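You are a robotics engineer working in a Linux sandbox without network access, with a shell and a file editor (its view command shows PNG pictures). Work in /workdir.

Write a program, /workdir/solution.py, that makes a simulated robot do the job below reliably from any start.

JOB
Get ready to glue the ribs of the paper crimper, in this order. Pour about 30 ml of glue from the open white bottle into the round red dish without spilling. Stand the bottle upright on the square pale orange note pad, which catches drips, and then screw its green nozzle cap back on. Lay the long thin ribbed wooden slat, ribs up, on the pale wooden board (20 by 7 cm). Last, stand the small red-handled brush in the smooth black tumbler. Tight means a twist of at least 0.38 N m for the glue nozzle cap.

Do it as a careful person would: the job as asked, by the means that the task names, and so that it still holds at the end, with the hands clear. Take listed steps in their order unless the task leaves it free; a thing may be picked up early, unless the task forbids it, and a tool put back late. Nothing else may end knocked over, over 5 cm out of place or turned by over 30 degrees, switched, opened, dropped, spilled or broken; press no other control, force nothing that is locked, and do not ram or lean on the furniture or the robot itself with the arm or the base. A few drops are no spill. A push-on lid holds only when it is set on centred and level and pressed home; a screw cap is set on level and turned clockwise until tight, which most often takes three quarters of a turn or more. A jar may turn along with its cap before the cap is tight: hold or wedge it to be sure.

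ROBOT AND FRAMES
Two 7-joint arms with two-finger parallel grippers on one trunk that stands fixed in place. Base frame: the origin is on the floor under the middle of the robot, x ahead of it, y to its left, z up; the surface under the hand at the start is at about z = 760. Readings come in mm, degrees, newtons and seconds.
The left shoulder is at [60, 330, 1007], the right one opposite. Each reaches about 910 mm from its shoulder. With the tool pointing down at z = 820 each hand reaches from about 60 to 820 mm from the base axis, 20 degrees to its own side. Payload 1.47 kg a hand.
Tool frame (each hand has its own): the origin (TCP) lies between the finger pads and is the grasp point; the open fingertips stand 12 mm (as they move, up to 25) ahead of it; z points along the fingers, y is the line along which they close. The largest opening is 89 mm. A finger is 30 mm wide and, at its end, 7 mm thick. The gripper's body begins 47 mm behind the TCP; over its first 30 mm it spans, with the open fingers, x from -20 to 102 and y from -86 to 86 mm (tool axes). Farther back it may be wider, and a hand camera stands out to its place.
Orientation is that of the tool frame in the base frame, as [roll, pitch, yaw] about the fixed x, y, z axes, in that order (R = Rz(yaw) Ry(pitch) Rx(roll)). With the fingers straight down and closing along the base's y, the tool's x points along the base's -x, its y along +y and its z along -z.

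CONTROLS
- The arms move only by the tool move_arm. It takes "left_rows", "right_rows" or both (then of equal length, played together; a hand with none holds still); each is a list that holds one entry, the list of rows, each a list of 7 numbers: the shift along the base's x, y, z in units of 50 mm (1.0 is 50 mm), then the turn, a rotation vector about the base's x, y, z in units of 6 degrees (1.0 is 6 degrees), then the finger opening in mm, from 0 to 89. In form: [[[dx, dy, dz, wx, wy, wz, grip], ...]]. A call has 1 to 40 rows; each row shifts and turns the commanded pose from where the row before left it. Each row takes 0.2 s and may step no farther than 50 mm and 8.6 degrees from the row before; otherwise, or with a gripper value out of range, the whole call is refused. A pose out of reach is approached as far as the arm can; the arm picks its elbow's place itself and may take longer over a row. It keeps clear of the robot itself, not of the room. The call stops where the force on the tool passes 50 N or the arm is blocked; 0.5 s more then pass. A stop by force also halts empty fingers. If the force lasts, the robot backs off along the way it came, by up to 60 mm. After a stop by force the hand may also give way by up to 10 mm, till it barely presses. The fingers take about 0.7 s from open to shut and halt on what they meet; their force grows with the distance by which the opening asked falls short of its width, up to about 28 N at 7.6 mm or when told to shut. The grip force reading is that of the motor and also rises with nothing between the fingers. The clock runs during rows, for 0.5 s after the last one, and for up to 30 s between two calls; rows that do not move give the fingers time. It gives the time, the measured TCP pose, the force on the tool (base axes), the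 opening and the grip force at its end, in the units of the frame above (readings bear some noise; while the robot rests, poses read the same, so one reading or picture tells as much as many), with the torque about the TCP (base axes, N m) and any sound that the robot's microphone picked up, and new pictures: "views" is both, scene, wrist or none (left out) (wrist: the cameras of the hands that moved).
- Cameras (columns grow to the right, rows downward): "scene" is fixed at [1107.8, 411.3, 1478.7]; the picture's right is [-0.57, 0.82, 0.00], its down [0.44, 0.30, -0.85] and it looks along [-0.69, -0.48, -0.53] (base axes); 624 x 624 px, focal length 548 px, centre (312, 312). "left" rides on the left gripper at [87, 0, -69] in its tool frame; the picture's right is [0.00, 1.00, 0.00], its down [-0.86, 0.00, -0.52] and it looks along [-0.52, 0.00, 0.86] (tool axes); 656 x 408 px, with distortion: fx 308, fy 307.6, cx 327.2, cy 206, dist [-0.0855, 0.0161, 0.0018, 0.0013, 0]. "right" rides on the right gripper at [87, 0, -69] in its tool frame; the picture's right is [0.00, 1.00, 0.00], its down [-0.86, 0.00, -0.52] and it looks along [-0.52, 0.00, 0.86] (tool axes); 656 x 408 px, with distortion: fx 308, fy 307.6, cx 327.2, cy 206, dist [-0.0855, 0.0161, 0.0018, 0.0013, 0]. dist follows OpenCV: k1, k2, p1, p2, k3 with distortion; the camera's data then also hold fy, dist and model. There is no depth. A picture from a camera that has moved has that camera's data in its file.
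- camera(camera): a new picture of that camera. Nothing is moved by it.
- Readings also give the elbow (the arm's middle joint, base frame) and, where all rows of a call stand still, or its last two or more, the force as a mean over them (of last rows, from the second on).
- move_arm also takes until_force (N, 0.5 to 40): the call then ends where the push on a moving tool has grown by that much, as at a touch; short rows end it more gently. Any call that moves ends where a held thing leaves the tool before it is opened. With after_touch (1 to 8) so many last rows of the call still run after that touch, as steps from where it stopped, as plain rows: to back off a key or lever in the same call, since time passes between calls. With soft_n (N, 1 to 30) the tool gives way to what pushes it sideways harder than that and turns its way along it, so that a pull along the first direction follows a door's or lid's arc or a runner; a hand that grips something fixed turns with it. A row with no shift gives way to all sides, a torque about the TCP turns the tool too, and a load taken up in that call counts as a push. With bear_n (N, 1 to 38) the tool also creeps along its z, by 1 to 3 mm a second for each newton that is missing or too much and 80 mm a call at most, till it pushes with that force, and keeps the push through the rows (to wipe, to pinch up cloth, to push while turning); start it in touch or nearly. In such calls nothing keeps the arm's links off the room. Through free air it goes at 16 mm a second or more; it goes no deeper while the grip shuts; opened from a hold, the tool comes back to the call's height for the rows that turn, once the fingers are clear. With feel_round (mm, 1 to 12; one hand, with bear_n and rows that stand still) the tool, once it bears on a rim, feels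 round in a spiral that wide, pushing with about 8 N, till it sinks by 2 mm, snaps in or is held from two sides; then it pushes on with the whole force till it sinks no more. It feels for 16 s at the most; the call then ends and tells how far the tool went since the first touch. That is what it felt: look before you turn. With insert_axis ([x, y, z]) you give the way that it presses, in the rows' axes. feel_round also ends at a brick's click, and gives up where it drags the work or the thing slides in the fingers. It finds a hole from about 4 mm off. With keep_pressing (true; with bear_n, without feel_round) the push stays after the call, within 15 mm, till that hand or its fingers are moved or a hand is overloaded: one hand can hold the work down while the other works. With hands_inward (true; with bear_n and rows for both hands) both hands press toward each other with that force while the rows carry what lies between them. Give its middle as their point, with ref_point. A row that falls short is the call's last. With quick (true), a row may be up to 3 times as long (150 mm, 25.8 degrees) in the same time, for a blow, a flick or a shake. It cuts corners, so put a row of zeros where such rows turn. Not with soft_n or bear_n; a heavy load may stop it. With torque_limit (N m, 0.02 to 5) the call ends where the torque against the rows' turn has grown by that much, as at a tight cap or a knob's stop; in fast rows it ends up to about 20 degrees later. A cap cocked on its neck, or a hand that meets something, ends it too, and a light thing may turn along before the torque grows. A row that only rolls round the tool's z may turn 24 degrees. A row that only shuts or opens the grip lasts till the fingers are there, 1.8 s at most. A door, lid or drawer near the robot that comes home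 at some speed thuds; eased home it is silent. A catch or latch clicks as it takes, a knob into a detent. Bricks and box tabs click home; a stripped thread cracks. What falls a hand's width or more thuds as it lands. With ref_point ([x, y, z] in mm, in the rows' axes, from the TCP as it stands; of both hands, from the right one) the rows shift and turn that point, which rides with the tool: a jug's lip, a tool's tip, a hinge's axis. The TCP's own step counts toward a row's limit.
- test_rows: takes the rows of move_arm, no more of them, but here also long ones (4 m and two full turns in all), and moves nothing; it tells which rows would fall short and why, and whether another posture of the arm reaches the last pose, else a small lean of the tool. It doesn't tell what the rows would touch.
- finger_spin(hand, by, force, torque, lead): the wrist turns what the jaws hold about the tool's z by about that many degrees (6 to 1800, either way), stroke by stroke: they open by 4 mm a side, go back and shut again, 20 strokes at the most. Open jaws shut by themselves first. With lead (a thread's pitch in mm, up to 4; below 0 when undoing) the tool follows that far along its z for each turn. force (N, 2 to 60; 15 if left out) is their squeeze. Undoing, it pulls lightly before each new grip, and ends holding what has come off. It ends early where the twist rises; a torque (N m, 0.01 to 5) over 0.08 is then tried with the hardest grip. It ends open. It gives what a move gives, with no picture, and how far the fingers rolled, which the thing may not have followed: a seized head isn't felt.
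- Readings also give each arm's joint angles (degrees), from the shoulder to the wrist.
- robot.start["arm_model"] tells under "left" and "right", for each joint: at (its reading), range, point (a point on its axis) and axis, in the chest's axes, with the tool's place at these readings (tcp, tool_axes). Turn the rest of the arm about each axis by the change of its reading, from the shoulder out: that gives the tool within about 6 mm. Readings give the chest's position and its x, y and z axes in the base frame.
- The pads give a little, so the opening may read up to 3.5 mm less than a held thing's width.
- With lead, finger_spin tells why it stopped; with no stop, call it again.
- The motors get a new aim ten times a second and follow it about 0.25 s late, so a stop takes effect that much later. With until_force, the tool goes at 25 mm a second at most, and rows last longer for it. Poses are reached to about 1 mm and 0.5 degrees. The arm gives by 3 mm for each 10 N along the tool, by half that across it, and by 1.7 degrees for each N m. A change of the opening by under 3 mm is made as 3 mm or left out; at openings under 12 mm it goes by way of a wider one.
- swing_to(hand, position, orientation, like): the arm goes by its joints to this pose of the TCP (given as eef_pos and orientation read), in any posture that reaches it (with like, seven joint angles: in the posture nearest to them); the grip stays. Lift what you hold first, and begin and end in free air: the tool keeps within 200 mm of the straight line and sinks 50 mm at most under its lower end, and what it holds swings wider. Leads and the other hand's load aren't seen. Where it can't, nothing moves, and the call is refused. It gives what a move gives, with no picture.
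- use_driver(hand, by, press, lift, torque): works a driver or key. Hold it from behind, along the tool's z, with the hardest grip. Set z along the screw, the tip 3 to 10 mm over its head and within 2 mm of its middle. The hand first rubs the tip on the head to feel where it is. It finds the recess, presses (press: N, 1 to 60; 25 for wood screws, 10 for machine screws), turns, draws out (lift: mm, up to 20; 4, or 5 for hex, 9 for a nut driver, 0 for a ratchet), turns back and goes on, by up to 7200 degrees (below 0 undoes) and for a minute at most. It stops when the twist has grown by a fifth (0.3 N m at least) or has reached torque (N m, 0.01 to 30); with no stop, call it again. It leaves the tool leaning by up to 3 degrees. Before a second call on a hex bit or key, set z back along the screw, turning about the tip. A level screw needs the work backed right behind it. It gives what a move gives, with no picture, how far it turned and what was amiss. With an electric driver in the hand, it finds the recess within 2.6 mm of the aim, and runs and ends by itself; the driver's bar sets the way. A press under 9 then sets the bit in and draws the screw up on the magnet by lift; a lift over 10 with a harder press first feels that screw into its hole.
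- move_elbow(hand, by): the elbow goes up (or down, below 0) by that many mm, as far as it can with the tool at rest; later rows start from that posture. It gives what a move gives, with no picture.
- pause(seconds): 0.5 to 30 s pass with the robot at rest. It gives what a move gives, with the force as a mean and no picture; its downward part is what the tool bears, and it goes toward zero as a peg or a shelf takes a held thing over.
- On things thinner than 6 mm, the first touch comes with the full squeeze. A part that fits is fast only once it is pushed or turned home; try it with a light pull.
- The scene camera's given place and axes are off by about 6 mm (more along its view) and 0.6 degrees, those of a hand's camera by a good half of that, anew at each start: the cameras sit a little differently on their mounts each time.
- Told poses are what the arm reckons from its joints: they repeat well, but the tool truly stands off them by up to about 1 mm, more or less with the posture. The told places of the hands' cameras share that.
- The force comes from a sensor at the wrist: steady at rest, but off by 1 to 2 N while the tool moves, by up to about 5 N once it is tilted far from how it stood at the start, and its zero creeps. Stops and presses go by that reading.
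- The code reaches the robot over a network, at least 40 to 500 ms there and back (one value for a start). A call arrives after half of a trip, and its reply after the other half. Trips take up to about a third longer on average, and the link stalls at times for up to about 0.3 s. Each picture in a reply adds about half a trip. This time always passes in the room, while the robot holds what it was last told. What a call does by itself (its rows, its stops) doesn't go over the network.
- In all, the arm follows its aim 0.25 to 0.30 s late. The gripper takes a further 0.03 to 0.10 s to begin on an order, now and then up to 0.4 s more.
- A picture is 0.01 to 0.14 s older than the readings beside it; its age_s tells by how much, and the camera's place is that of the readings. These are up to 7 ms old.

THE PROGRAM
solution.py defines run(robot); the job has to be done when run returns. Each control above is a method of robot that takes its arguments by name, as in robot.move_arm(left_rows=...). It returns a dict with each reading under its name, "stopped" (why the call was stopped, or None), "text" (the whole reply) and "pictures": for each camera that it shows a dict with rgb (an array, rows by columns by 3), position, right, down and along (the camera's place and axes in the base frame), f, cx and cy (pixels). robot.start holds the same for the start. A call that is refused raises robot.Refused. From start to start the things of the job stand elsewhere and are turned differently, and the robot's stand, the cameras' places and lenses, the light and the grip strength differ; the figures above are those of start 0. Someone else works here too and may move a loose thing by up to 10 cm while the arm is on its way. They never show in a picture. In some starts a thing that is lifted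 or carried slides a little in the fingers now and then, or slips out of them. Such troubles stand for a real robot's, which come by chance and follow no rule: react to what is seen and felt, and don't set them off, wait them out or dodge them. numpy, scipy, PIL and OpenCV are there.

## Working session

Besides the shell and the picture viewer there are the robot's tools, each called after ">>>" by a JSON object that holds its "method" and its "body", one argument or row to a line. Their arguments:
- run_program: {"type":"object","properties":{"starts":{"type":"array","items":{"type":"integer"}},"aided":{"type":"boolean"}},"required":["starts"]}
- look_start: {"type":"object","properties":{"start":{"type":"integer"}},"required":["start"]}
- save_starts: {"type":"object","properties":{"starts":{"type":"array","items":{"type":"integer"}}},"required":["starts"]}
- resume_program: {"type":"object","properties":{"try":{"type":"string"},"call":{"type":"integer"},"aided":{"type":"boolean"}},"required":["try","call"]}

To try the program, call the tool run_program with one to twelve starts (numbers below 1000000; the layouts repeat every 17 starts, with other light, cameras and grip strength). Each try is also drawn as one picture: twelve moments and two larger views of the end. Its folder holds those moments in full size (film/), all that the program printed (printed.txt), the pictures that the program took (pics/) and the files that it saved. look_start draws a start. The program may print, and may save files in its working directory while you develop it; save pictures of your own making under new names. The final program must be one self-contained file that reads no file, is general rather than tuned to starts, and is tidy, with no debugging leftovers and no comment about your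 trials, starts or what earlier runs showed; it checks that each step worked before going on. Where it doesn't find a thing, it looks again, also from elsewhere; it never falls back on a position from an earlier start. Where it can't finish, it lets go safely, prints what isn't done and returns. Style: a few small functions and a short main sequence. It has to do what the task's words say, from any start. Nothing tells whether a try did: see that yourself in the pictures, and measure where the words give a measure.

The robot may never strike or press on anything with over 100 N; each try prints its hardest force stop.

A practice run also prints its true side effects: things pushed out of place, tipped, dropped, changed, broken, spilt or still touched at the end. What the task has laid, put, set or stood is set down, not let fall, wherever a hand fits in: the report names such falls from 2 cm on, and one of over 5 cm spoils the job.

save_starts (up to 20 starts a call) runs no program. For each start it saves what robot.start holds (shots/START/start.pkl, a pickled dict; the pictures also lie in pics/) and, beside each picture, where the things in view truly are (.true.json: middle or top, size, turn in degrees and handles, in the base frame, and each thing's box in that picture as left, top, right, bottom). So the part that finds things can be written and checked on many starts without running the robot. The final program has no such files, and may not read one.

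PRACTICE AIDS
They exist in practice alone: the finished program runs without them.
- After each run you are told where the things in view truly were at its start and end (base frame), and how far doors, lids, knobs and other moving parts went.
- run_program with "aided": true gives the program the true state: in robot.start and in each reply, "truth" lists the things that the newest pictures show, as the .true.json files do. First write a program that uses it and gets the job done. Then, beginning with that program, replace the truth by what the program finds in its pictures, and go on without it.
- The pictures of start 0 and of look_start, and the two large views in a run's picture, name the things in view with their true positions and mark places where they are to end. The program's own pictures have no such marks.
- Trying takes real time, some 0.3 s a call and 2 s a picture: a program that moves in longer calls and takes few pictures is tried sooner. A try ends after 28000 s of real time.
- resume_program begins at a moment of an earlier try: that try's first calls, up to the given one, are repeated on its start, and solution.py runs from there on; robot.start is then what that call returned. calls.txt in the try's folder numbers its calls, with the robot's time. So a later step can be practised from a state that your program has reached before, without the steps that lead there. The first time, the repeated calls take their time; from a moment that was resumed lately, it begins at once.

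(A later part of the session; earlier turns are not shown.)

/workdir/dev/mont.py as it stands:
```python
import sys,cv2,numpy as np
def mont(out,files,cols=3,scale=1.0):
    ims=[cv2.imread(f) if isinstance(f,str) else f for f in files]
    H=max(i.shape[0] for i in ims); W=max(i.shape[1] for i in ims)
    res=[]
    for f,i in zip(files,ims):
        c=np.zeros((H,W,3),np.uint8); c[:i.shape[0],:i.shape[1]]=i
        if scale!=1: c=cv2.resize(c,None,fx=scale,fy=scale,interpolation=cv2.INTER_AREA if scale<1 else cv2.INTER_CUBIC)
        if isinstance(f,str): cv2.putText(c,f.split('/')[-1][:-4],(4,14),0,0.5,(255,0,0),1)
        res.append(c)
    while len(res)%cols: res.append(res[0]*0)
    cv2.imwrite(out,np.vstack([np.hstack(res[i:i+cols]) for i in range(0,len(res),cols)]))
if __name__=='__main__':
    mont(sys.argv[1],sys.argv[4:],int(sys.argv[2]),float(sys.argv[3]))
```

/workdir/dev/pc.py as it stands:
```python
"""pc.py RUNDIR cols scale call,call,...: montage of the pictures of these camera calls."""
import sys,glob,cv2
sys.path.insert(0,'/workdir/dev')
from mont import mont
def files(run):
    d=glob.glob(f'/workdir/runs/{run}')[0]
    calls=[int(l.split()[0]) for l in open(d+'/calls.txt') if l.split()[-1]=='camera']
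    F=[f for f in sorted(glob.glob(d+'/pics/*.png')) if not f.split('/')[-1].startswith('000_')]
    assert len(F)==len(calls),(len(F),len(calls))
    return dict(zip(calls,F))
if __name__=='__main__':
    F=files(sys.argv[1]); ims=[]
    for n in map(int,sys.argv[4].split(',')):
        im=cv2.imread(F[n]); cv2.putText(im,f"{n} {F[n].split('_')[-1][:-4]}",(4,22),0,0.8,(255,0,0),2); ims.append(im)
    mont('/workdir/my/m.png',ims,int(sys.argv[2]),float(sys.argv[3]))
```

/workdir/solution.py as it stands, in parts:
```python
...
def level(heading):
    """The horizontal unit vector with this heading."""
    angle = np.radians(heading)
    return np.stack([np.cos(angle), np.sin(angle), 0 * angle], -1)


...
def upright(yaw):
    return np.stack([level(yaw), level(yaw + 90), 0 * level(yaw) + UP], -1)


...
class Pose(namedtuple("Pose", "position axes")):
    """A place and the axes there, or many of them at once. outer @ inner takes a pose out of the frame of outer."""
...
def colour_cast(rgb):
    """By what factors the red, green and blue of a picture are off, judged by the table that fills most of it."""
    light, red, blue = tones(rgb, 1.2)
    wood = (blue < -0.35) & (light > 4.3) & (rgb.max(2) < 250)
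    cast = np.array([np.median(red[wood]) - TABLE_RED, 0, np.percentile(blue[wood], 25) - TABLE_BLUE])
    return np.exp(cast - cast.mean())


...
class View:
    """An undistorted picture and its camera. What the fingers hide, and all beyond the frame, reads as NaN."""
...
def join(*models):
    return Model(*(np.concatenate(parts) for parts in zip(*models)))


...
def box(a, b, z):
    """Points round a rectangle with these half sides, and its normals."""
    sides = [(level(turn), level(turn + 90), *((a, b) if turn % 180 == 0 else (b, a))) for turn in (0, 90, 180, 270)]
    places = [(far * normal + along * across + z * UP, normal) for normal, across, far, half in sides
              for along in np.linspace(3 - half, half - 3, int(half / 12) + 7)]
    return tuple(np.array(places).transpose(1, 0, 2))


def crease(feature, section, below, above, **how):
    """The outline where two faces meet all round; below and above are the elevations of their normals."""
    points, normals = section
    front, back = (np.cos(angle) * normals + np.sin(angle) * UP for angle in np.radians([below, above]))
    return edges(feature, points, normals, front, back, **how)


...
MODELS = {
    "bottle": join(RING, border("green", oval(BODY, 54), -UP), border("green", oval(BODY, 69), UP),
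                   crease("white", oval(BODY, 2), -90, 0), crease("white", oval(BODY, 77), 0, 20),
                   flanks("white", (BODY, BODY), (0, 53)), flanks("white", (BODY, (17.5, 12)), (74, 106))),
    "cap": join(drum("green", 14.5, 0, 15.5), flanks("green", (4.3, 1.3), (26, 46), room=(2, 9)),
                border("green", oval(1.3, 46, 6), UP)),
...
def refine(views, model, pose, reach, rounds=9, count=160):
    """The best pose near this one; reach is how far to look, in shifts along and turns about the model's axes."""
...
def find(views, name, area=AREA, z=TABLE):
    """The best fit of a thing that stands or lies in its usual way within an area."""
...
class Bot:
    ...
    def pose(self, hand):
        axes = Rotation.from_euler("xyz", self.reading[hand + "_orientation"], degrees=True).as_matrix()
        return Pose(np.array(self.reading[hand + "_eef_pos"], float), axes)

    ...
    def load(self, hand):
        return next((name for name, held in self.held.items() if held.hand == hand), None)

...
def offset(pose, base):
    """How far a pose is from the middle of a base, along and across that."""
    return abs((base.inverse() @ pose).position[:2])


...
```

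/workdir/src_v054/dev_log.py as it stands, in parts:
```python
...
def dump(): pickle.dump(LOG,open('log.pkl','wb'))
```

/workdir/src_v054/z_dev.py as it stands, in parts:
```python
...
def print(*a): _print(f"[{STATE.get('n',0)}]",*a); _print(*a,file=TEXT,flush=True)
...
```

```bash
cd /workdir && export OMP_NUM_THREADS=1 OPENBLAS_NUM_THREADS=1 && cat > dev/b3.py <<'EOF'
import sys,json,cv2,numpy as np
sys.path.insert(0,'/workdir/dev'); sys.path.insert(0,'/workdir')
from pc import files
import solution as S
F=files('057_start623')
def view(n):
    j=json.load(open(F[n][:-4]+'.json')); j['rgb']=cv2.imread(F[n])[...,::-1].astype(np.float32)
    return S.View(j,j['position'])
board=S.Pose(np.array([546,-136,760.]),S.upright(105)); pad=S.Pose(np.array([407,-134,760.]),S.upright(-56))
for n in (152,154,156,158,163,165,174,176):
    v=view(n); b=S.refine([v],S.MODELS['board'],board,(9,9,0,0,0,3),12,300); p=S.refine([v],S.MODELS['pad'],pad,(6,6,0,0,0,3),12,300)
    print(n,'board',np.round(b.pose.position[:2],1),round(float(b.pose.yaw),1),round(b.score,2),'pad',np.round(p.pose.position[:2],1),round(p.score,2))
EOF
python dev/b3.py; cat src/b_planner.py
```

```text
152 board [ 543.2 -136.3] -255.5 0.5 pad [ 407.4 -137.2] 0.2
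154 board [ 543.7 -135.7] -255.3 0.28 pad [ 407.  -133.5] 0.38
156 board [ 543.4 -136.2] -255.4 0.29 pad [ 407.7 -132.4] 0.28
158 board [ 542.7 -136.4] -255.6 0.29 pad [ 407.6 -131.7] 0.22
163 board [ 536.8 -135.2] -254.9 0.56 pad [ 405.6 -139. ] 0.18
165 board [ 536.8 -134.4] -255.2 0.58 pad [ 406.  -138.6] 0.19
174 board [ 538.  -136.7] -255.2 0.18 pad [ 405.  -131.6] 0.52
176 board [ 539.5 -137.4] -255.7 0.2 pad [ 406.5 -132.7] 0.52

# ---------------------------------------------------------------- arm model and planning

FINGER_BALLS = [(0, 4, 8, 14), (0, 6, -16, 15)]
LINK_BALLS = [(0, 22, -45, 15), (0, 26, -70, 16)]
BODY_BALLS = [(0, 27, -68, 24), (0, -27, -68, 24), (0, 18, -105, 35), (0, -18, -105, 35), (0, 0, -145, 48),
              (-38, 0, -90, 20), (-38, 0, -108, 20), (93, 0, -79, 21), (72, 0, -112, 16), (55, 0, -140, 16),
              (0, 0, -190, 43), (0, 0, -228, 42), (0, 0, -265, 42)]
FINGERS = 2 * len(FINGER_BALLS)
CAP_BALLS = np.array([(0, 0, 15, 16)])
SLAT_BALLS = np.linspace((-135, 0, 2, 11), (135, 0, 2, 11), 10)
LOAD_BALLS = {"bottle": np.array([(0, 0, 26, 29), (0, 0, 66, 29), (0, 0, 111, 16)]), "slat": SLAT_BALLS, "upturned slat": SLAT_BALLS,
              "cap": CAP_BALLS, "fallen cap": CAP_BALLS, "brush": np.linspace((-78, 0, 5, 10), (72, 0, 5, 10), 6)}
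POSTS = {"bottle": [(29, 90), (15, 158)], "cap": [(15, 46)], "fallen cap": [(20, 33)], "dish": [(45, 46)], "tumbler": [(37, 125)]}
TRUNK = [(-50, 0, 50, 2000), (60, 330, 70, 1050), (60, -330, 70, 1050)]
STRETCH = 647

Route = namedtuple("Route", "take carry leave grasp dislike", defaults=([], [], None, 0))
Route.__doc__ = "Tool poses before, with and after a load, the tool's pose in the load's frame, and an extra cost."
Plan = namedtuple("Plan", "cost hand choice first last planner")


def other_hand(hand):
    return HANDS[hand == "left"]


def tool_balls(opening):
    """Spheres (x, y, z, radius) that cover the gripper, in the tool frame; the fingers come first."""
    jaws = [(x, side * (y + opening / 2), z, r) for x, y, z, r in FINGER_BALLS + LINK_BALLS for side in (1, -1)]
    return np.array(jaws + BODY_BALLS)


class Arm:
    """The kinematics of one arm, for many sets of joint angles at once."""

    def __init__(self, start, hand):
        model, chest = start["arm_model"][hand], np.array(start["chest position"])
        self.sign = 1 if hand == "left" else -1
        self.zero, self.limits = np.array(model["at"]), np.array(model["range"])
        self.points, self.axes = np.array(model["point"]) + chest, np.array(model["axis"])
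        self.tcp, self.tool = np.array(model["tcp"]) + chest, np.array(model["tool_axes"]).T

    def forward(self, joints):
        """The tool's pose, and a point and the direction of each joint's axis."""
        turn, shift, points, axes = np.tile(np.eye(3), (len(joints), 1, 1)), 0, [], []
        for angle, point, axis in zip((joints - self.zero).T, self.points, self.axes):
            points.append(turn @ point + shift)
            axes.append(turn @ axis)
            turn = turn @ turn_matrix(column(angle) * axis / length(axis))
            shift = points[-1] - turn @ point
        return Pose(turn @ self.tcp + shift, turn @ self.tool), np.stack(points, 1), np.stack(axes, 1)

    def follow(self, joints, goal, steps):
        """Moves the joints to a pose with the least motion, as the robot does; gives them and the miss."""
        for _ in range(steps):
            tool, points, hinges = self.forward(joints)
            miss = np.hstack([goal.position - tool.position, 150 * np.cross(tool.axes, goal.axes, axis=1).sum(2)])
            rates = np.concatenate([np.cross(hinges, tool.position[:, None] - points), 300 * hinges], 2)
            pull = np.linalg.solve(rates.transpose(0, 2, 1) @ rates + 20 * np.eye(6), miss[..., None])
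            step = np.degrees(rates @ pull)[..., 0]
            joints = joints + step / np.maximum(1, abs(step).max(1, keepdims=True) / 40)
        return joints, length(miss) + 1000 * (np.einsum("nij,nij->n", tool.axes, goal.axes) < 2)

    def hull(self, joints, opening):
        """Centres and radii of spheres that cover the gripper and the arm, and the stretch of the arm."""
        tool, points, hinges = self.forward(joints)
        shoulder, elbow, wrist = points[:, 1], points[:, 3], points[:, 5]
        upper, knee, fore, side = (self.sign * hinges[:, i] for i in (2, 3, 4, 5))
        links = [(wrist, 48), (wrist + 65 * side, 46), (wrist + 65 * side + 60 * fore, 42),
                 (wrist + 40 * side + 120 * fore, 45), (wrist + 180 * fore, 46), (wrist + 240 * fore, 48),
                 (wrist + 300 * fore, 52), (elbow, 55), (elbow + 65 * knee, 50), (shoulder - 200 * upper, 58),
                 (shoulder - 120 * upper, 62)]
        balls = tool_balls(opening)
        centres = np.concatenate([tool.place(balls[:, :3]), np.stack([centre for centre, _ in links], 1)], 1)
        return centres, np.r_[balls[:, 3], [radius for _, radius in links]], length(wrist - shoulder)


def post_gap(centres, posts):
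    """The distance of points from upright cylinders (x, y, radius, top)."""
    gap = np.full(centres.shape[:-1], 999.0)
    for x, y, radius, top in posts:
        out, over = np.hypot(centres[..., 0] - x, centres[..., 1] - y) - radius, centres[..., 2] - top
        gap = np.minimum(gap, np.hypot(out.clip(0), over.clip(0)) + np.maximum(out, over).clip(None, 0))
    return gap


def ball_gap(centres, radii, others, other_radii):
    squares = (centres ** 2).sum(-1)[..., None] + (others ** 2).sum(-1)[..., None, :]
    apart = np.sqrt((squares - 2 * centres @ np.swapaxes(others, -1, -2)).clip(0))
    return (apart - radii[:, None] - other_radii).min((-1, -2))


def lack(margin, wanted):
    """A cost that is 0 with the wanted margin and 1 with none."""
    return (1 - margin / wanted).clip(0) ** 2


class Planner:
    """Searches for the posture and the free choices with which an arm can follow a route and keep clear."""

    def __init__(self, bot, hand, opening=OPEN, handled=None, into=None, room=40, beside=None):
        self.hand, self.arm, self.now, self.opening, self.clutter = hand, bot.arms[hand], bot.joints(hand), opening, bot.clutter
        self.other, self.room, self.load = bot.hull(other_hand(hand), beside), room, LOAD_BALLS.get(handled)
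        self.posts = bot.posts(name for name in POSTS if name not in (handled, into))
        self.touched = bot.posts([into])

    def strain(self, joints, load=None):
        """How badly postures lack room: 0 is ample, from 10 on something touches."""
        centres, radii, stretch = self.arm.hull(joints, self.opening)
        body, body_radii, tool = centres[:, FINGERS:], radii[FINGERS:], slice(0, len(radii) - 11)
        solid = (post_gap(centres, self.posts) - radii).min(1)
        solid = np.minimum(solid, (post_gap(centres[:, :-4], TRUNK) - radii[:-4]).min(1) - 10)
        solid = np.minimum(solid, (body[..., 2] - body_radii).min(1) - TABLE)
        solid = np.minimum(solid, ball_gap(centres[:, tool], radii[tool], centres[:, -6:], radii[-6:]))
        loose = (self.clutter(centres) - radii).min(1)
        if load is not None:
            solid = np.minimum(solid, (post_gap(load, self.posts) - self.load[:, 3]).min(1))
            loose = np.minimum(loose, (self.clutter(load) - self.load[:, 3]).min(1))
        near = (post_gap(body, self.touched) - body_radii).min(1) + 8
        spare = np.minimum(joints - self.arm.limits[:, 0], self.arm.limits[:, 1] - joints).min(1)
        hard = (lack(solid, 30) + lack(near, 15) + lack(ball_gap(centres, radii, *self.other), self.room)
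                + lack(spare - 3, 15) + lack(STRETCH - stretch, 25))
        return 10 * hard + np.minimum(4 * lack(loose, 25), 8 - loose.clip(None, 0) / 50)

    def swing(self, joints, goal):
        """The cost of swinging to a pose in the postures nearest to these, and the joints there."""
        joints, miss = self.arm.follow(joints, goal, 22)
        joints = wrap(joints - self.arm.limits.mean(1)) + self.arm.limits.mean(1)
        cost = np.where(miss < 1, self.strain(joints), 99)
        for share in np.linspace(0.15, 0.85, 6):
            alive = cost < 10
            between = self.now + share * (joints[alive] - self.now)
            cost[alive] = np.maximum(cost[alive], self.strain(between).clip(0, 20) / 4)
        return cost, joints

    def play(self, route, joints, swing):
        """The cost of each variant of a route, and the joints at its beginning and end."""
        def spread(pose):
            return Pose(np.broadcast_to(pose.position, (len(joints), 3)), np.broadcast_to(pose.axes, (len(joints), 3, 3)))

        poses = [spread(pose) for pose in route.take + route.carry + route.leave]
        cost, first = self.swing(joints, poses[0]) if swing else (np.zeros(len(joints)), joints)
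        joints, here = first.copy(), self.arm.forward(first)[0]
        for leg, goal in enumerate(poses):
            shift, turn = goal.position - here.position, turn_between(here.axes, goal.axes)
            steps = 0 if swing and not leg else int(max(length(shift).max() / 70, length(turn).max() / 15)) + 1
            for share in np.linspace(0, 1, steps + 1)[1:]:
                i = np.flatnonzero(cost < 10)
                if not len(i):
                    break
                tool = Pose(here.position + share * shift, turn_matrix(share * turn) @ here.axes)
                after, miss = self.arm.follow(joints[i], Pose(tool.position[i], tool.axes[i]), 3)
                loaded = 0 <= leg - len(route.take) < len(route.carry)
                load = (tool @ route.grasp.inverse()).place(self.load[:, :3])[i] if loaded else None
                haste = abs(after - joints[i]).max(1) / (8 + (length(shift[i]) / 5 + length(turn[i])) / steps)
                cost[i] = np.maximum(cost[i], self.strain(after, load) + (miss / 2) ** 2 + 3 * (haste - 1).clip(0) ** 2)
                joints[i] = after
            here = goal
        return np.where(cost < 10, cost + abs(first - self.now).sum(1) / 1000 + route.dislike, np.inf), first, joints

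    def search(self, route, options, swing, count):
        """Tries choices at random, then varies the best of them; gives those that work, the best first."""
        choice = {name: RANDOM.choice(values, count) for name, values in options.items()}
        seeds = RANDOM.uniform(*self.arm.limits.T, (count, 7)) * [0.7, 0.5, 0.7, 1, 1, 1, 1]
        seeds[:count // 8 if swing else count] = self.now
        found = []
        for _ in range(3 if swing else 1):
            cost, first, last = self.play(route(**choice), seeds, swing)
            found += [Plan(cost[i], self.hand, {name: values[i] for name, values in choice.items()}, first[i], last[i], self)
                      for i in np.argsort(cost)[:12] if cost[i] < np.inf]
            found.sort(key=lambda plan: plan.cost)
            if found and found[0].cost < 0.6:
                break
            if found:
                count, parents = 300, [found[i] for i in RANDOM.integers(min(len(found), 12), size=300)]
                seeds = np.array([parent.first for parent in parents]) + RANDOM.normal(0, 12, (count, 7))
            choice = {name: RANDOM.choice(values, count) for name, values in options.items()}
            for name in choice if found else ():
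                choice[name] = np.where(RANDOM.random(count) < 0.3, choice[name], [parent.choice[name] for parent in parents])
        return found
```

```bash
cd /workdir && python dev/pc.py 057_start622 2 1 124,128,153,157,170,172 && sed -n 118,172p runs/057_start622/calls.txt | tr '\n' ';'
```

```text
118 154.4 s pause;119 155.6 s move_arm;120 158.4 s move_arm;121 159.9 s move_arm;122 162.7 s move_arm;123 166.9 s swing_to;124 167.1 s camera;125 167.4 s camera;126 170.2 s move_arm;127 172.5 s move_arm;128 172.7 s camera;129 173.8 s move_arm;130 175.4 s move_arm;131 176.8 s move_arm;132 177.8 s move_arm;133 180.9 s swing_to;134 182.8 s move_arm;135 186.2 s swing_to;136 186.4 s camera;137 189.2 s swing_to;138 189.4 s camera;139 192.0 s swing_to;140 192.2 s camera;141 194.9 s swing_to;142 195.1 s camera;143 198.8 s swing_to;144 199.0 s camera;145 202.6 s swing_to;146 202.8 s camera;147 205.5 s swing_to;148 205.8 s camera;149 208.3 s swing_to;150 229.0 s move_arm;151 231.0 s move_arm;152 235.1 s swing_to;153 235.3 s camera;154 235.7 s camera;155 238.8 s move_arm;156 241.2 s move_arm;157 241.4 s camera;158 242.9 s move_arm;159 244.4 s move_arm;160 248.0 s swing_to;161 248.9 s move_arm;162 249.9 s move_arm;163 250.8 s move_arm;164 251.8 s move_arm;165 252.7 s move_arm;166 253.7 s move_arm;167 254.6 s move_arm;168 255.6 s move_arm;169 259.2 s swing_to;170 259.4 s camera;171 262.5 s swing_to;172 262.8 s camera;
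```

View /workdir/my/m.png

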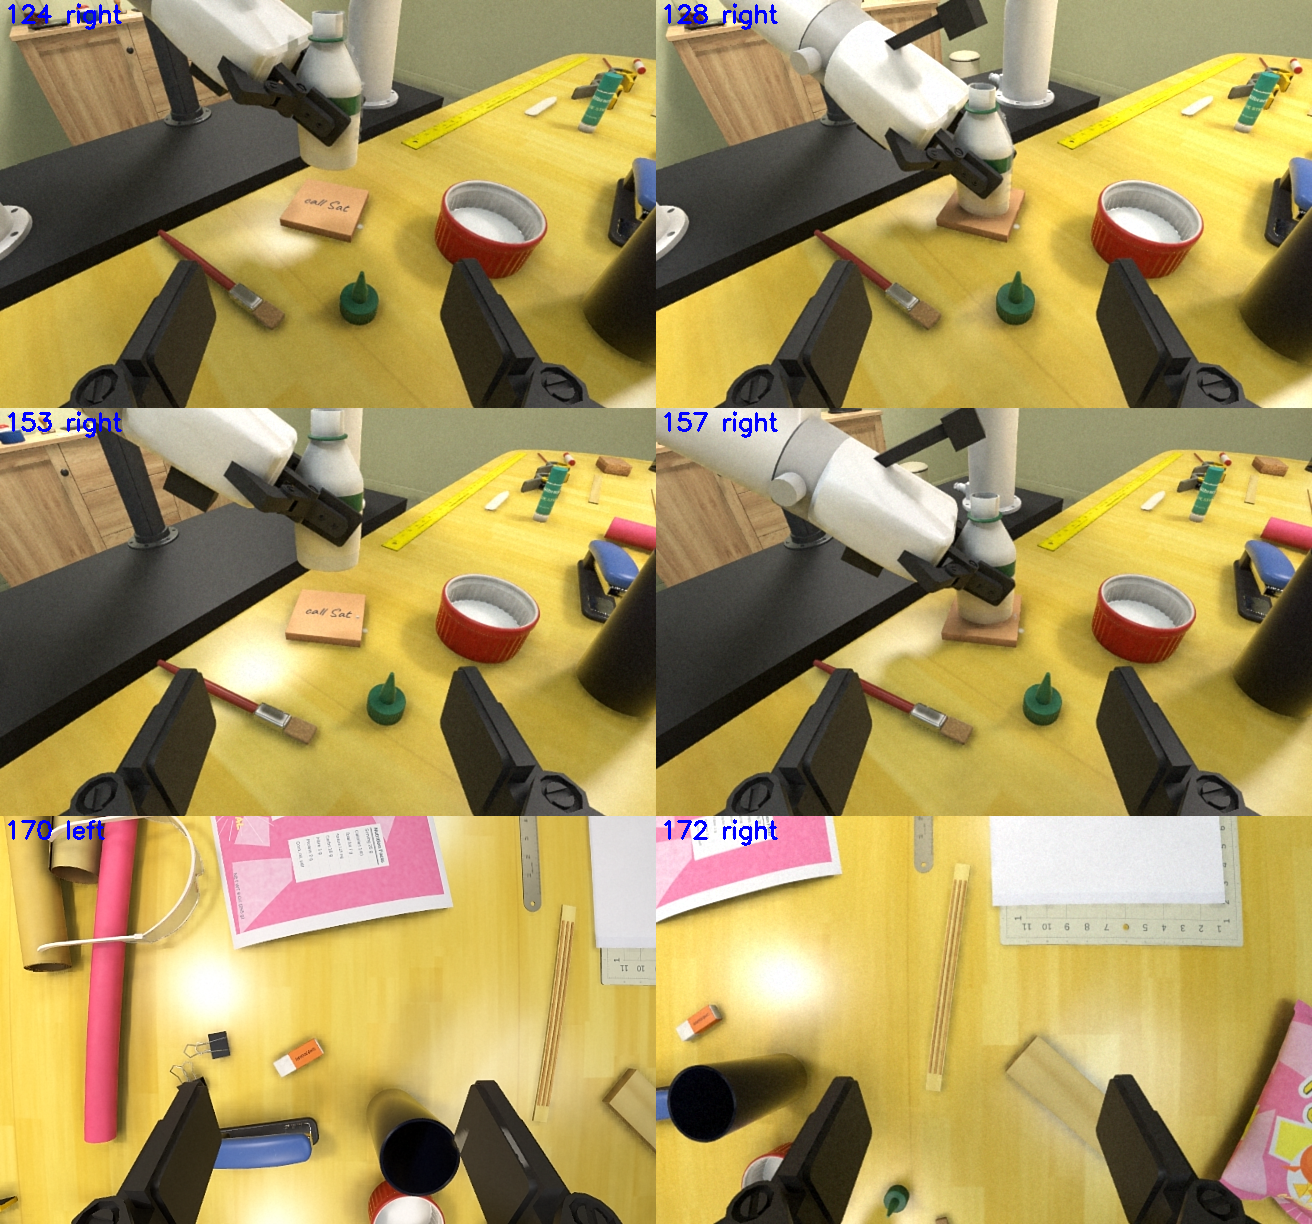

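```bash
cd /workdir && export OMP_NUM_THREADS=1 OPENBLAS_NUM_THREADS=1 && cat > dev/b4.py <<'EOF'
import sys,json,cv2,glob,re,pickle,numpy as np
sys.path.insert(0,'/workdir/dev'); sys.path.insert(0,'/workdir')
from pc import files
import solution as S
out=[]
for d in sorted(glob.glob('/workdir/runs/04[4-9]_*')+glob.glob('/workdir/runs/05*_*')):
    run=d.split('/')[-1]
    try: F=files(run)
    except Exception as e: continue
    L=[(int(l.split()[0]),l.split()[-1]) for l in open(d+'/calls.txt') if l.split()[0].isdigit()]
    s=''.join(k[0] for _,k in L)
    def load(n):
        j=json.load(open(F[n][:-4]+'.json')); j['rgb']=cv2.imread(F[n])[...,::-1].astype(np.float32); return j
    first={h:[n for n in F if F[n].endswith(h+'.png')][:3] for h in ('left','right')}
    for m in re.finditer('sccmmc',s):
        a,b=L[m.start()+1][0],L[m.end()-1][0]
        h='left' if F[a].endswith('left.png') else 'right'
        cast=np.median([S.colour_cast(load(n)['rgb']) for n in first[h]],0)
        ja,jb=load(a),load(b)
        for j in (ja,jb): j['rgb']=(j['rgb']/cast).astype(np.float32)
        c=np.array(ja['position']); al=np.array(ja['along']); p=c+al*(770-c[2])/al[2]
        va=S.View(ja,ja['position'])
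        fit=S.find([va],'pad',p[:2,None]+[-25,25])
        if fit.score<0.3: print(run,a,'no pad',round(fit.score,2)); continue
        vb=S.View(jb,jb['position'])
        f2=S.refine([vb],S.MODELS['pad'],fit.pose,(9,9,0,0,0,3),count=240)
        print(run,a,b,round(fit.score,2),round(f2.score,2),flush=True)
        out.append((run,b,jb,tuple(fit.pose)))
pickle.dump([(r,b,{**j,'rgb':j['rgb'].astype(np.float16)},p) for r,b,j,p in out],open('/workdir/dev/b4.pkl','wb'))
EOF
python dev/b4.py; python - <<'EOF'
import sys,cv2
sys.path.insert(0,'/workdir/dev')
from pc import files
from mont import mont
F=files('057_start622'); L=[]
for n in (10,178):
    im=cv2.imread(F[n]); L.append(im)
mont('/workdir/my/m.png',L,2,1)
EOF
```

```text
048_start414 104 108 0.66 0.41
048_start415 120 124 0.65 0.32
048_start416 112 116 0.6 0.26
048_start417 106 110 0.57 0.39
050_start516 114 118 0.66 0.39
050_start521 118 122 0.65 0.49
050_start523 176 180 0.65 0.46
051_start522 106 110 0.67 0.35
054_start524 108 112 0.49 0.22
054_start526 120 124 0.66 0.2
054_start539 116 120 0.43 0.08
054_start539 143 147 0.67 0.22
054_start540 116 120 0.66 0.5
055_start612 110 114 0.43 0.25
055_start613 114 118 0.66 0.48
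055_start614 112 116 0.66 0.39
055_start615 120 124 0.66 0.51
056_start616 126 130 0.66 0.35
056_start617 122 126 0.66 0.49
056_start618 118 122 0.66 0.42
056_start619 120 124 0.64 0.36
057_start620 108 112 0.63 0.41
057_start621 110 114 0.66 0.5
057_start622 124 128 0.51 0.16
057_start622 153 157 0.63 0.26
057_start623 118 122 0.66 0.46
```

View /workdir/my/m.png

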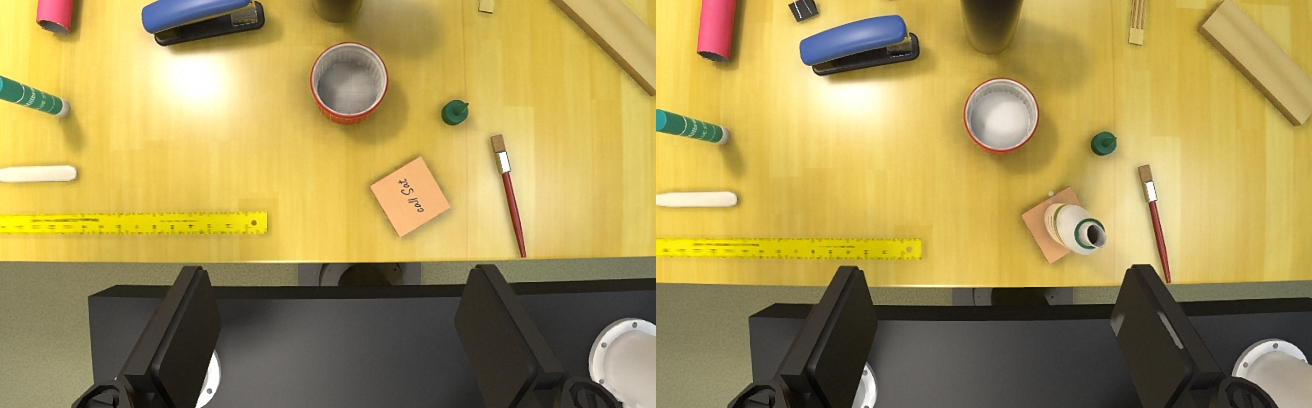

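```bash
cd /workdir && export OMP_NUM_THREADS=1 OPENBLAS_NUM_THREADS=1 && cat > dev/b5.py <<'EOF'
import sys,pickle,numpy as np
sys.path.insert(0,'/workdir')
import solution as S
from solution import *
D=pickle.load(open('/workdir/dev/b4.pkl','rb'))
red=join(crease("red",box(38,38,0),-90,0),crease("red",box(38,38,10),0,90))
M={'now':MODELS['pad'],'red':red,'both':join(MODELS['pad'],red)}
R={k:[] for k in M}; N={k:[] for k in M}
for run,b,j,p in D:
    j['rgb']=j['rgb'].astype(np.float32); v=View(j,j['position']); p=Pose(*p); line=f'{run} {b}'
    for k,m in M.items():
        f=refine([v],m,p,(9,9,0,0,0,3),count=240); R[k].append(f.score)
        nul=[]
        for a in range(0,360,45):
            q=Pose(p.position+38*level(a),p.axes); g=refine([v],m,q,(9,9,0,0,0,3),count=120)
            nul.append(g.score if all(offset(g.pose,q)<10.8) else 0)
        N[k]+=nul; line+=f' | {k} {f.score:.2f} off {np.hypot(*offset(f.pose,p)):.1f} null {max(nul):.2f}'
    print(line,flush=True)
for k in M: print(k,np.round(np.percentile(R[k],[0,10,50]),2),np.round(np.percentile(N[k],[50,90,97,100]),2))
EOF
python dev/b5.py
```

```text
048_start414 108 | now 0.41 off 1.1 null 0.11 | red 0.26 off 1.0 null 0.09 | both 0.40 off 0.9 null 0.05
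048_start415 124 | now 0.32 off 1.2 null 0.00 | red 0.25 off 0.7 null 0.00 | both 0.34 off 0.7 null 0.00
048_start416 116 | now 0.26 off 1.5 null 0.05 | red 0.23 off 1.2 null 0.09 | both 0.27 off 1.1 null 0.06
048_start417 110 | now 0.39 off 2.0 null 0.06 | red 0.21 off 2.0 null 0.09 | both 0.36 off 1.7 null 0.08
050_start516 118 | now 0.39 off 1.0 null 0.10 | red 0.23 off 3.6 null 0.07 | both 0.34 off 1.6 null 0.10
050_start521 122 | now 0.49 off 1.1 null 0.08 | red 0.28 off 2.3 null 0.11 | both 0.46 off 1.9 null 0.07
050_start523 180 | now 0.46 off 2.6 null 0.18 | red 0.24 off 1.4 null 0.12 | both 0.40 off 0.2 null 0.12
051_start522 110 | now 0.36 off 1.2 null 0.02 | red 0.24 off 0.9 null 0.11 | both 0.35 off 0.9 null 0.16
054_start524 112 | now 0.22 off 1.6 null 0.03 | red 0.24 off 0.9 null 0.11 | both 0.27 off 0.5 null 0.07
054_start526 124 | now 0.21 off 1.8 null 0.00 | red 0.26 off 1.0 null 0.00 | both 0.26 off 0.5 null 0.00
054_start539 120 | now 0.08 off 0.8 null 0.03 | red 0.17 off 0.4 null 0.07 | both 0.14 off 0.8 null 0.05
054_start539 147 | now 0.22 off 0.2 null 0.07 | red 0.22 off 0.6 null 0.14 | both 0.26 off 0.5 null 0.07
054_start540 120 | now 0.50 off 2.8 null 0.13 | red 0.22 off 0.6 null 0.09 | both 0.42 off 1.7 null 0.11
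055_start612 114 | now 0.23 off 2.5 null 0.06 | red 0.22 off 0.5 null 0.09 | both 0.23 off 2.3 null 0.08
055_start613 118 | now 0.48 off 2.2 null 0.12 | red 0.22 off 0.6 null 0.09 | both 0.41 off 0.6 null 0.11
055_start614 116 | now 0.38 off 1.6 null 0.09 | red 0.23 off 0.9 null 0.09 | both 0.36 off 0.6 null 0.11
055_start615 124 | now 0.51 off 1.6 null 0.13 | red 0.26 off 0.5 null 0.10 | both 0.46 off 0.1 null 0.14
056_start616 130 | now 0.35 off 1.7 null 0.10 | red 0.23 off 0.9 null 0.09 | both 0.32 off 0.9 null 0.10
056_start617 126 | now 0.49 off 2.6 null 0.09 | red 0.23 off 0.9 null 0.09 | both 0.43 off 0.6 null 0.10
056_start618 122 | now 0.42 off 1.3 null 0.15 | red 0.27 off 1.5 null 0.05 | both 0.40 off 1.1 null 0.08
056_start619 124 | now 0.36 off 2.2 null 0.00 | red 0.21 off 1.4 null 0.00 | both 0.33 off 0.4 null 0.00
057_start620 112 | now 0.41 off 0.2 null 0.04 | red 0.23 off 2.8 null 0.08 | both 0.36 off 0.9 null 0.06
057_start621 114 | now 0.50 off 1.1 null 0.13 | red 0.23 off 0.6 null 0.10 | both 0.44 off 0.9 null 0.14
057_start622 128 | now 0.16 off 1.4 null 0.11 | red 0.25 off 1.1 null 0.12 | both 0.25 off 0.6 null 0.10
057_start622 157 | now 0.25 off 1.8 null 0.04 | red 0.22 off 0.1 null 0.10 | both 0.27 off 0.9 null 0.07
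057_start623 122 | now 0.46 off 0.5 null 0.12 | red 0.26 off 1.7 null 0.10 | both 0.43 off 1.0 null 0.12
now [0.08 0.21 0.39] [0.   0.06 0.12 0.18]
red [0.17 0.21 0.23] [0.   0.09 0.1  0.14]
both [0.14 0.25 0.35] [0.   0.07 0.11 0.16]
```

```bash
cd /workdir && grep -n "HOVER" src/a_geometry.py && cat b.sh && cat > solution.py <<'EOF'
def run(robot):
    s = robot.start
    for k in ("left_eef_pos", "left_orientation", "left_joint angles", "left_elbow", "right_eef_pos", "right_joint angles", "right_elbow"):
        print(k, s.get(k))
    print(s.get("arm_model", {}).get("left", {}).get("range"))
    r = robot.pause(seconds=0.5)
    print(r["text"])
    z = r["left_eef_pos"][2]
    n = int((1000 - z) / 40) + 1
    rows = [[0, 0, (1000 - z) / n / 50, 0, 0, 0, 89]] * n
    print(robot.test_rows(left_rows=[rows])["text"])
    r = robot.move_arm(left_rows=[rows], views="scene")
    print(r["text"])
EOF
```

```text
15:HOVER = TABLE + 250
#!/bin/bash
cd /workdir; ./build.sh a_geometry b_planner c_vision d_bot e_routes f_steps "$@"
```

>>> {"method": "resume_program", "body": {
  "try": "057_start622",
  "call": 160
}}

```text
start 622: the program ran to its end; ended at 251 s after 3 calls; force stops 0; side effects: none; picture: runs/058_start622/film.png
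truly, at the start (base frame, mm): white glue bottle middle [718.0, -1.0, 823.0], turned -176.0 degrees; glue dish middle [438.0, 88.0, 783.0], turned 172.0 degrees; sticky notes middle [302.0, 9.0, 765.0], turned 30.0 degrees; three-rib crimper slat middle [695.0, -120.0, 762.0], turned -8.0 degrees; scrap board middle [531.0, -286.0, 766.0], turned -132.0 degrees; glue brush middle [302.0, -125.0, 765.0], turned 14.0 degrees; black tumbler middle [565.0, 100.0, 823.0], turned -70.0 degrees; stapler arm middle [535.0, 272.0, 801.0], turned to -0.0 degrees (shut 0.0, open 9.0); glue nozzle cap middle [410.0, -50.0, 783.0], turned 90.0 degrees; stapler middle [535.0, 270.0, 776.0], turned 98.0 degrees
truly, at the end (base frame, mm): white glue bottle middle [304.0, 8.0, 833.0], turned -150.0 degrees; glue dish middle [438.0, 88.0, 783.0], turned 172.0 degrees; sticky notes middle [302.0, 9.0, 765.0], turned 30.0 degrees; three-rib crimper slat middle [695.0, -120.0, 762.0], turned -8.0 degrees; scrap board middle [531.0, -286.0, 766.0], turned -132.0 degrees; glue brush middle [302.0, -125.0, 765.0], turned 14.0 degrees; black tumbler middle [565.0, 100.0, 823.0], turned -70.0 degrees; glue nozzle cap middle [410.0, -50.0, 783.0], turned 90.0 degrees; finished prop bag middle [500.0, -600.0, 783.0]; stapler arm middle [535.0, 272.0, 801.0], turned to -0.0 degrees (shut 0.0, open 9.0); stapler middle [535.0, 270.0, 776.0], turned 98.0 degrees
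truly, parts that move: stapler arm turns from 0 (shut) to 9 (open) degrees: -0 at the start, -0 to -0 on the way, -0 at the end; binder clip handle turns from 0 (shut) to 42 (open) degrees: -0 at the start, -0 to -0 on the way, -0 at the end; binder clip handle turns from 0 (shut) to 42 (open) degrees: -0 at the start, -0 to -0 on the way, -0 at the end; left glasses arm turns from 0 (shut) to 72 (open) degrees: 0 at the start, 0 to 0 on the way, 0 at the end; spring clamp arm turns from 0 (shut) to 36 (open) degrees: -0 at the start, -0 to -0 on the way, -0 at the end; binder clip handle turns from 0 (shut) to 42 (open) degrees: -0 at the start, -0 to -0 on the way, -0 at the end
left_eef_pos [266.0, -24.1, 860.3]
left_orientation [179.8, -54.9, 40.5]
left_joint angles [73.3, 20.7, 10.5, 118.8, -46.2, 83.9, 148.7]
left_elbow [93.9, 181.9, 1263.1]
right_eef_pos [330.5, -499.3, 1100.1]
right_joint angles [-62.0, -33.4, 20.9, 123.0, 11.4, 88.6, -44.6]
right_elbow [19.9, -215.1, 1279.1]
[[-175.0, 175.0], [-116.0, 118.0], [-175.0, 175.0], [-3.0, 181.0], [-175.0, 175.0], [-95.0, 178.0], [-175.0, 175.0]]
time: 249.2
left_eef_pos: [265.9, -24.1, 860.3]
left_orientation: [179.8, -54.9, 40.5]
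left_contact_force: [0.0, -0.1, 0.5]
left_mean force: [0.13, -0.14, 0.38]
left_torque: [-0.04, 0.05, 0.01]
left_width: 88.8
left_grip_force: 0.0
left_joint angles: [73.3, 20.7, 10.5, 118.8, -46.2, 83.9, 148.7]
left_elbow: [93.9, 181.9, 1263.1]
right_eef_pos: [330.5, -499.3, 1100.1]
right_orientation: [-180.0, -0.1, 0.0]
right_contact_force: [0.2, 0.5, 0.3]
right_mean force: [0.1, 0.22, 0.15]
right_torque: [-0.07, 0.04, 0.0]
right_width: 88.8
right_grip_force: 0.1
right_joint angles: [-62.0, -33.4, 20.9, 123.0, 11.4, 88.6, -44.6]
right_elbow: [19.9, -215.1, 1279.1]
chest position: [0.0, 0.1, 1007.0]
chest axes: [[1.0, 0.0, 0.0], [0.0, 1.0, 0.0], [0.0, 0.0, 1.0]]
left hand would fall short: row 2, 3, 4 (row 2: the arm would meet the other arm; short by 35.0 mm and 0.0 degrees; another posture of the arm reaches the last pose)
time: 250.5
left_eef_pos: [266.1, -24.2, 895.1]
left_orientation: [179.8, -54.8, 40.5]
left_contact_force: [-0.1, -0.2, 0.1]
left_torque: [0.0, 0.01, 0.01]
left_width: 88.8
left_grip_force: 0.1
left_joint angles: [73.2, 16.6, 11.0, 118.2, -45.1, 87.1, 145.4]
left_elbow: [89.1, 200.1, 1272.9]
left hand out of reach, approached as far as the arm can: row 2 (row 2: the arm would meet the other arm; short by 35.0 mm and 0.0 degrees)
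right_eef_pos: [330.5, -499.4, 1100.1]
right_orientation: [-180.0, -0.1, 0.0]
right_contact_force: [0.0, 0.2, 0.0]
right_torque: [-0.03, 0.01, 0.0]
right_width: 88.8
right_grip_force: 0.1
right_joint angles: [-62.0, -33.4, 20.9, 123.0, 11.4, 88.6, -44.6]
right_elbow: [19.9, -215.1, 1279.1]
left joints allow a turn about the tool's z of: [320.0, -30.0]
chest position: [0.0, 0.1, 1007.0]
chest axes: [[1.0, 0.0, 0.0], [0.0, 1.0, 0.0], [0.0, 0.0, 1.0]]
```

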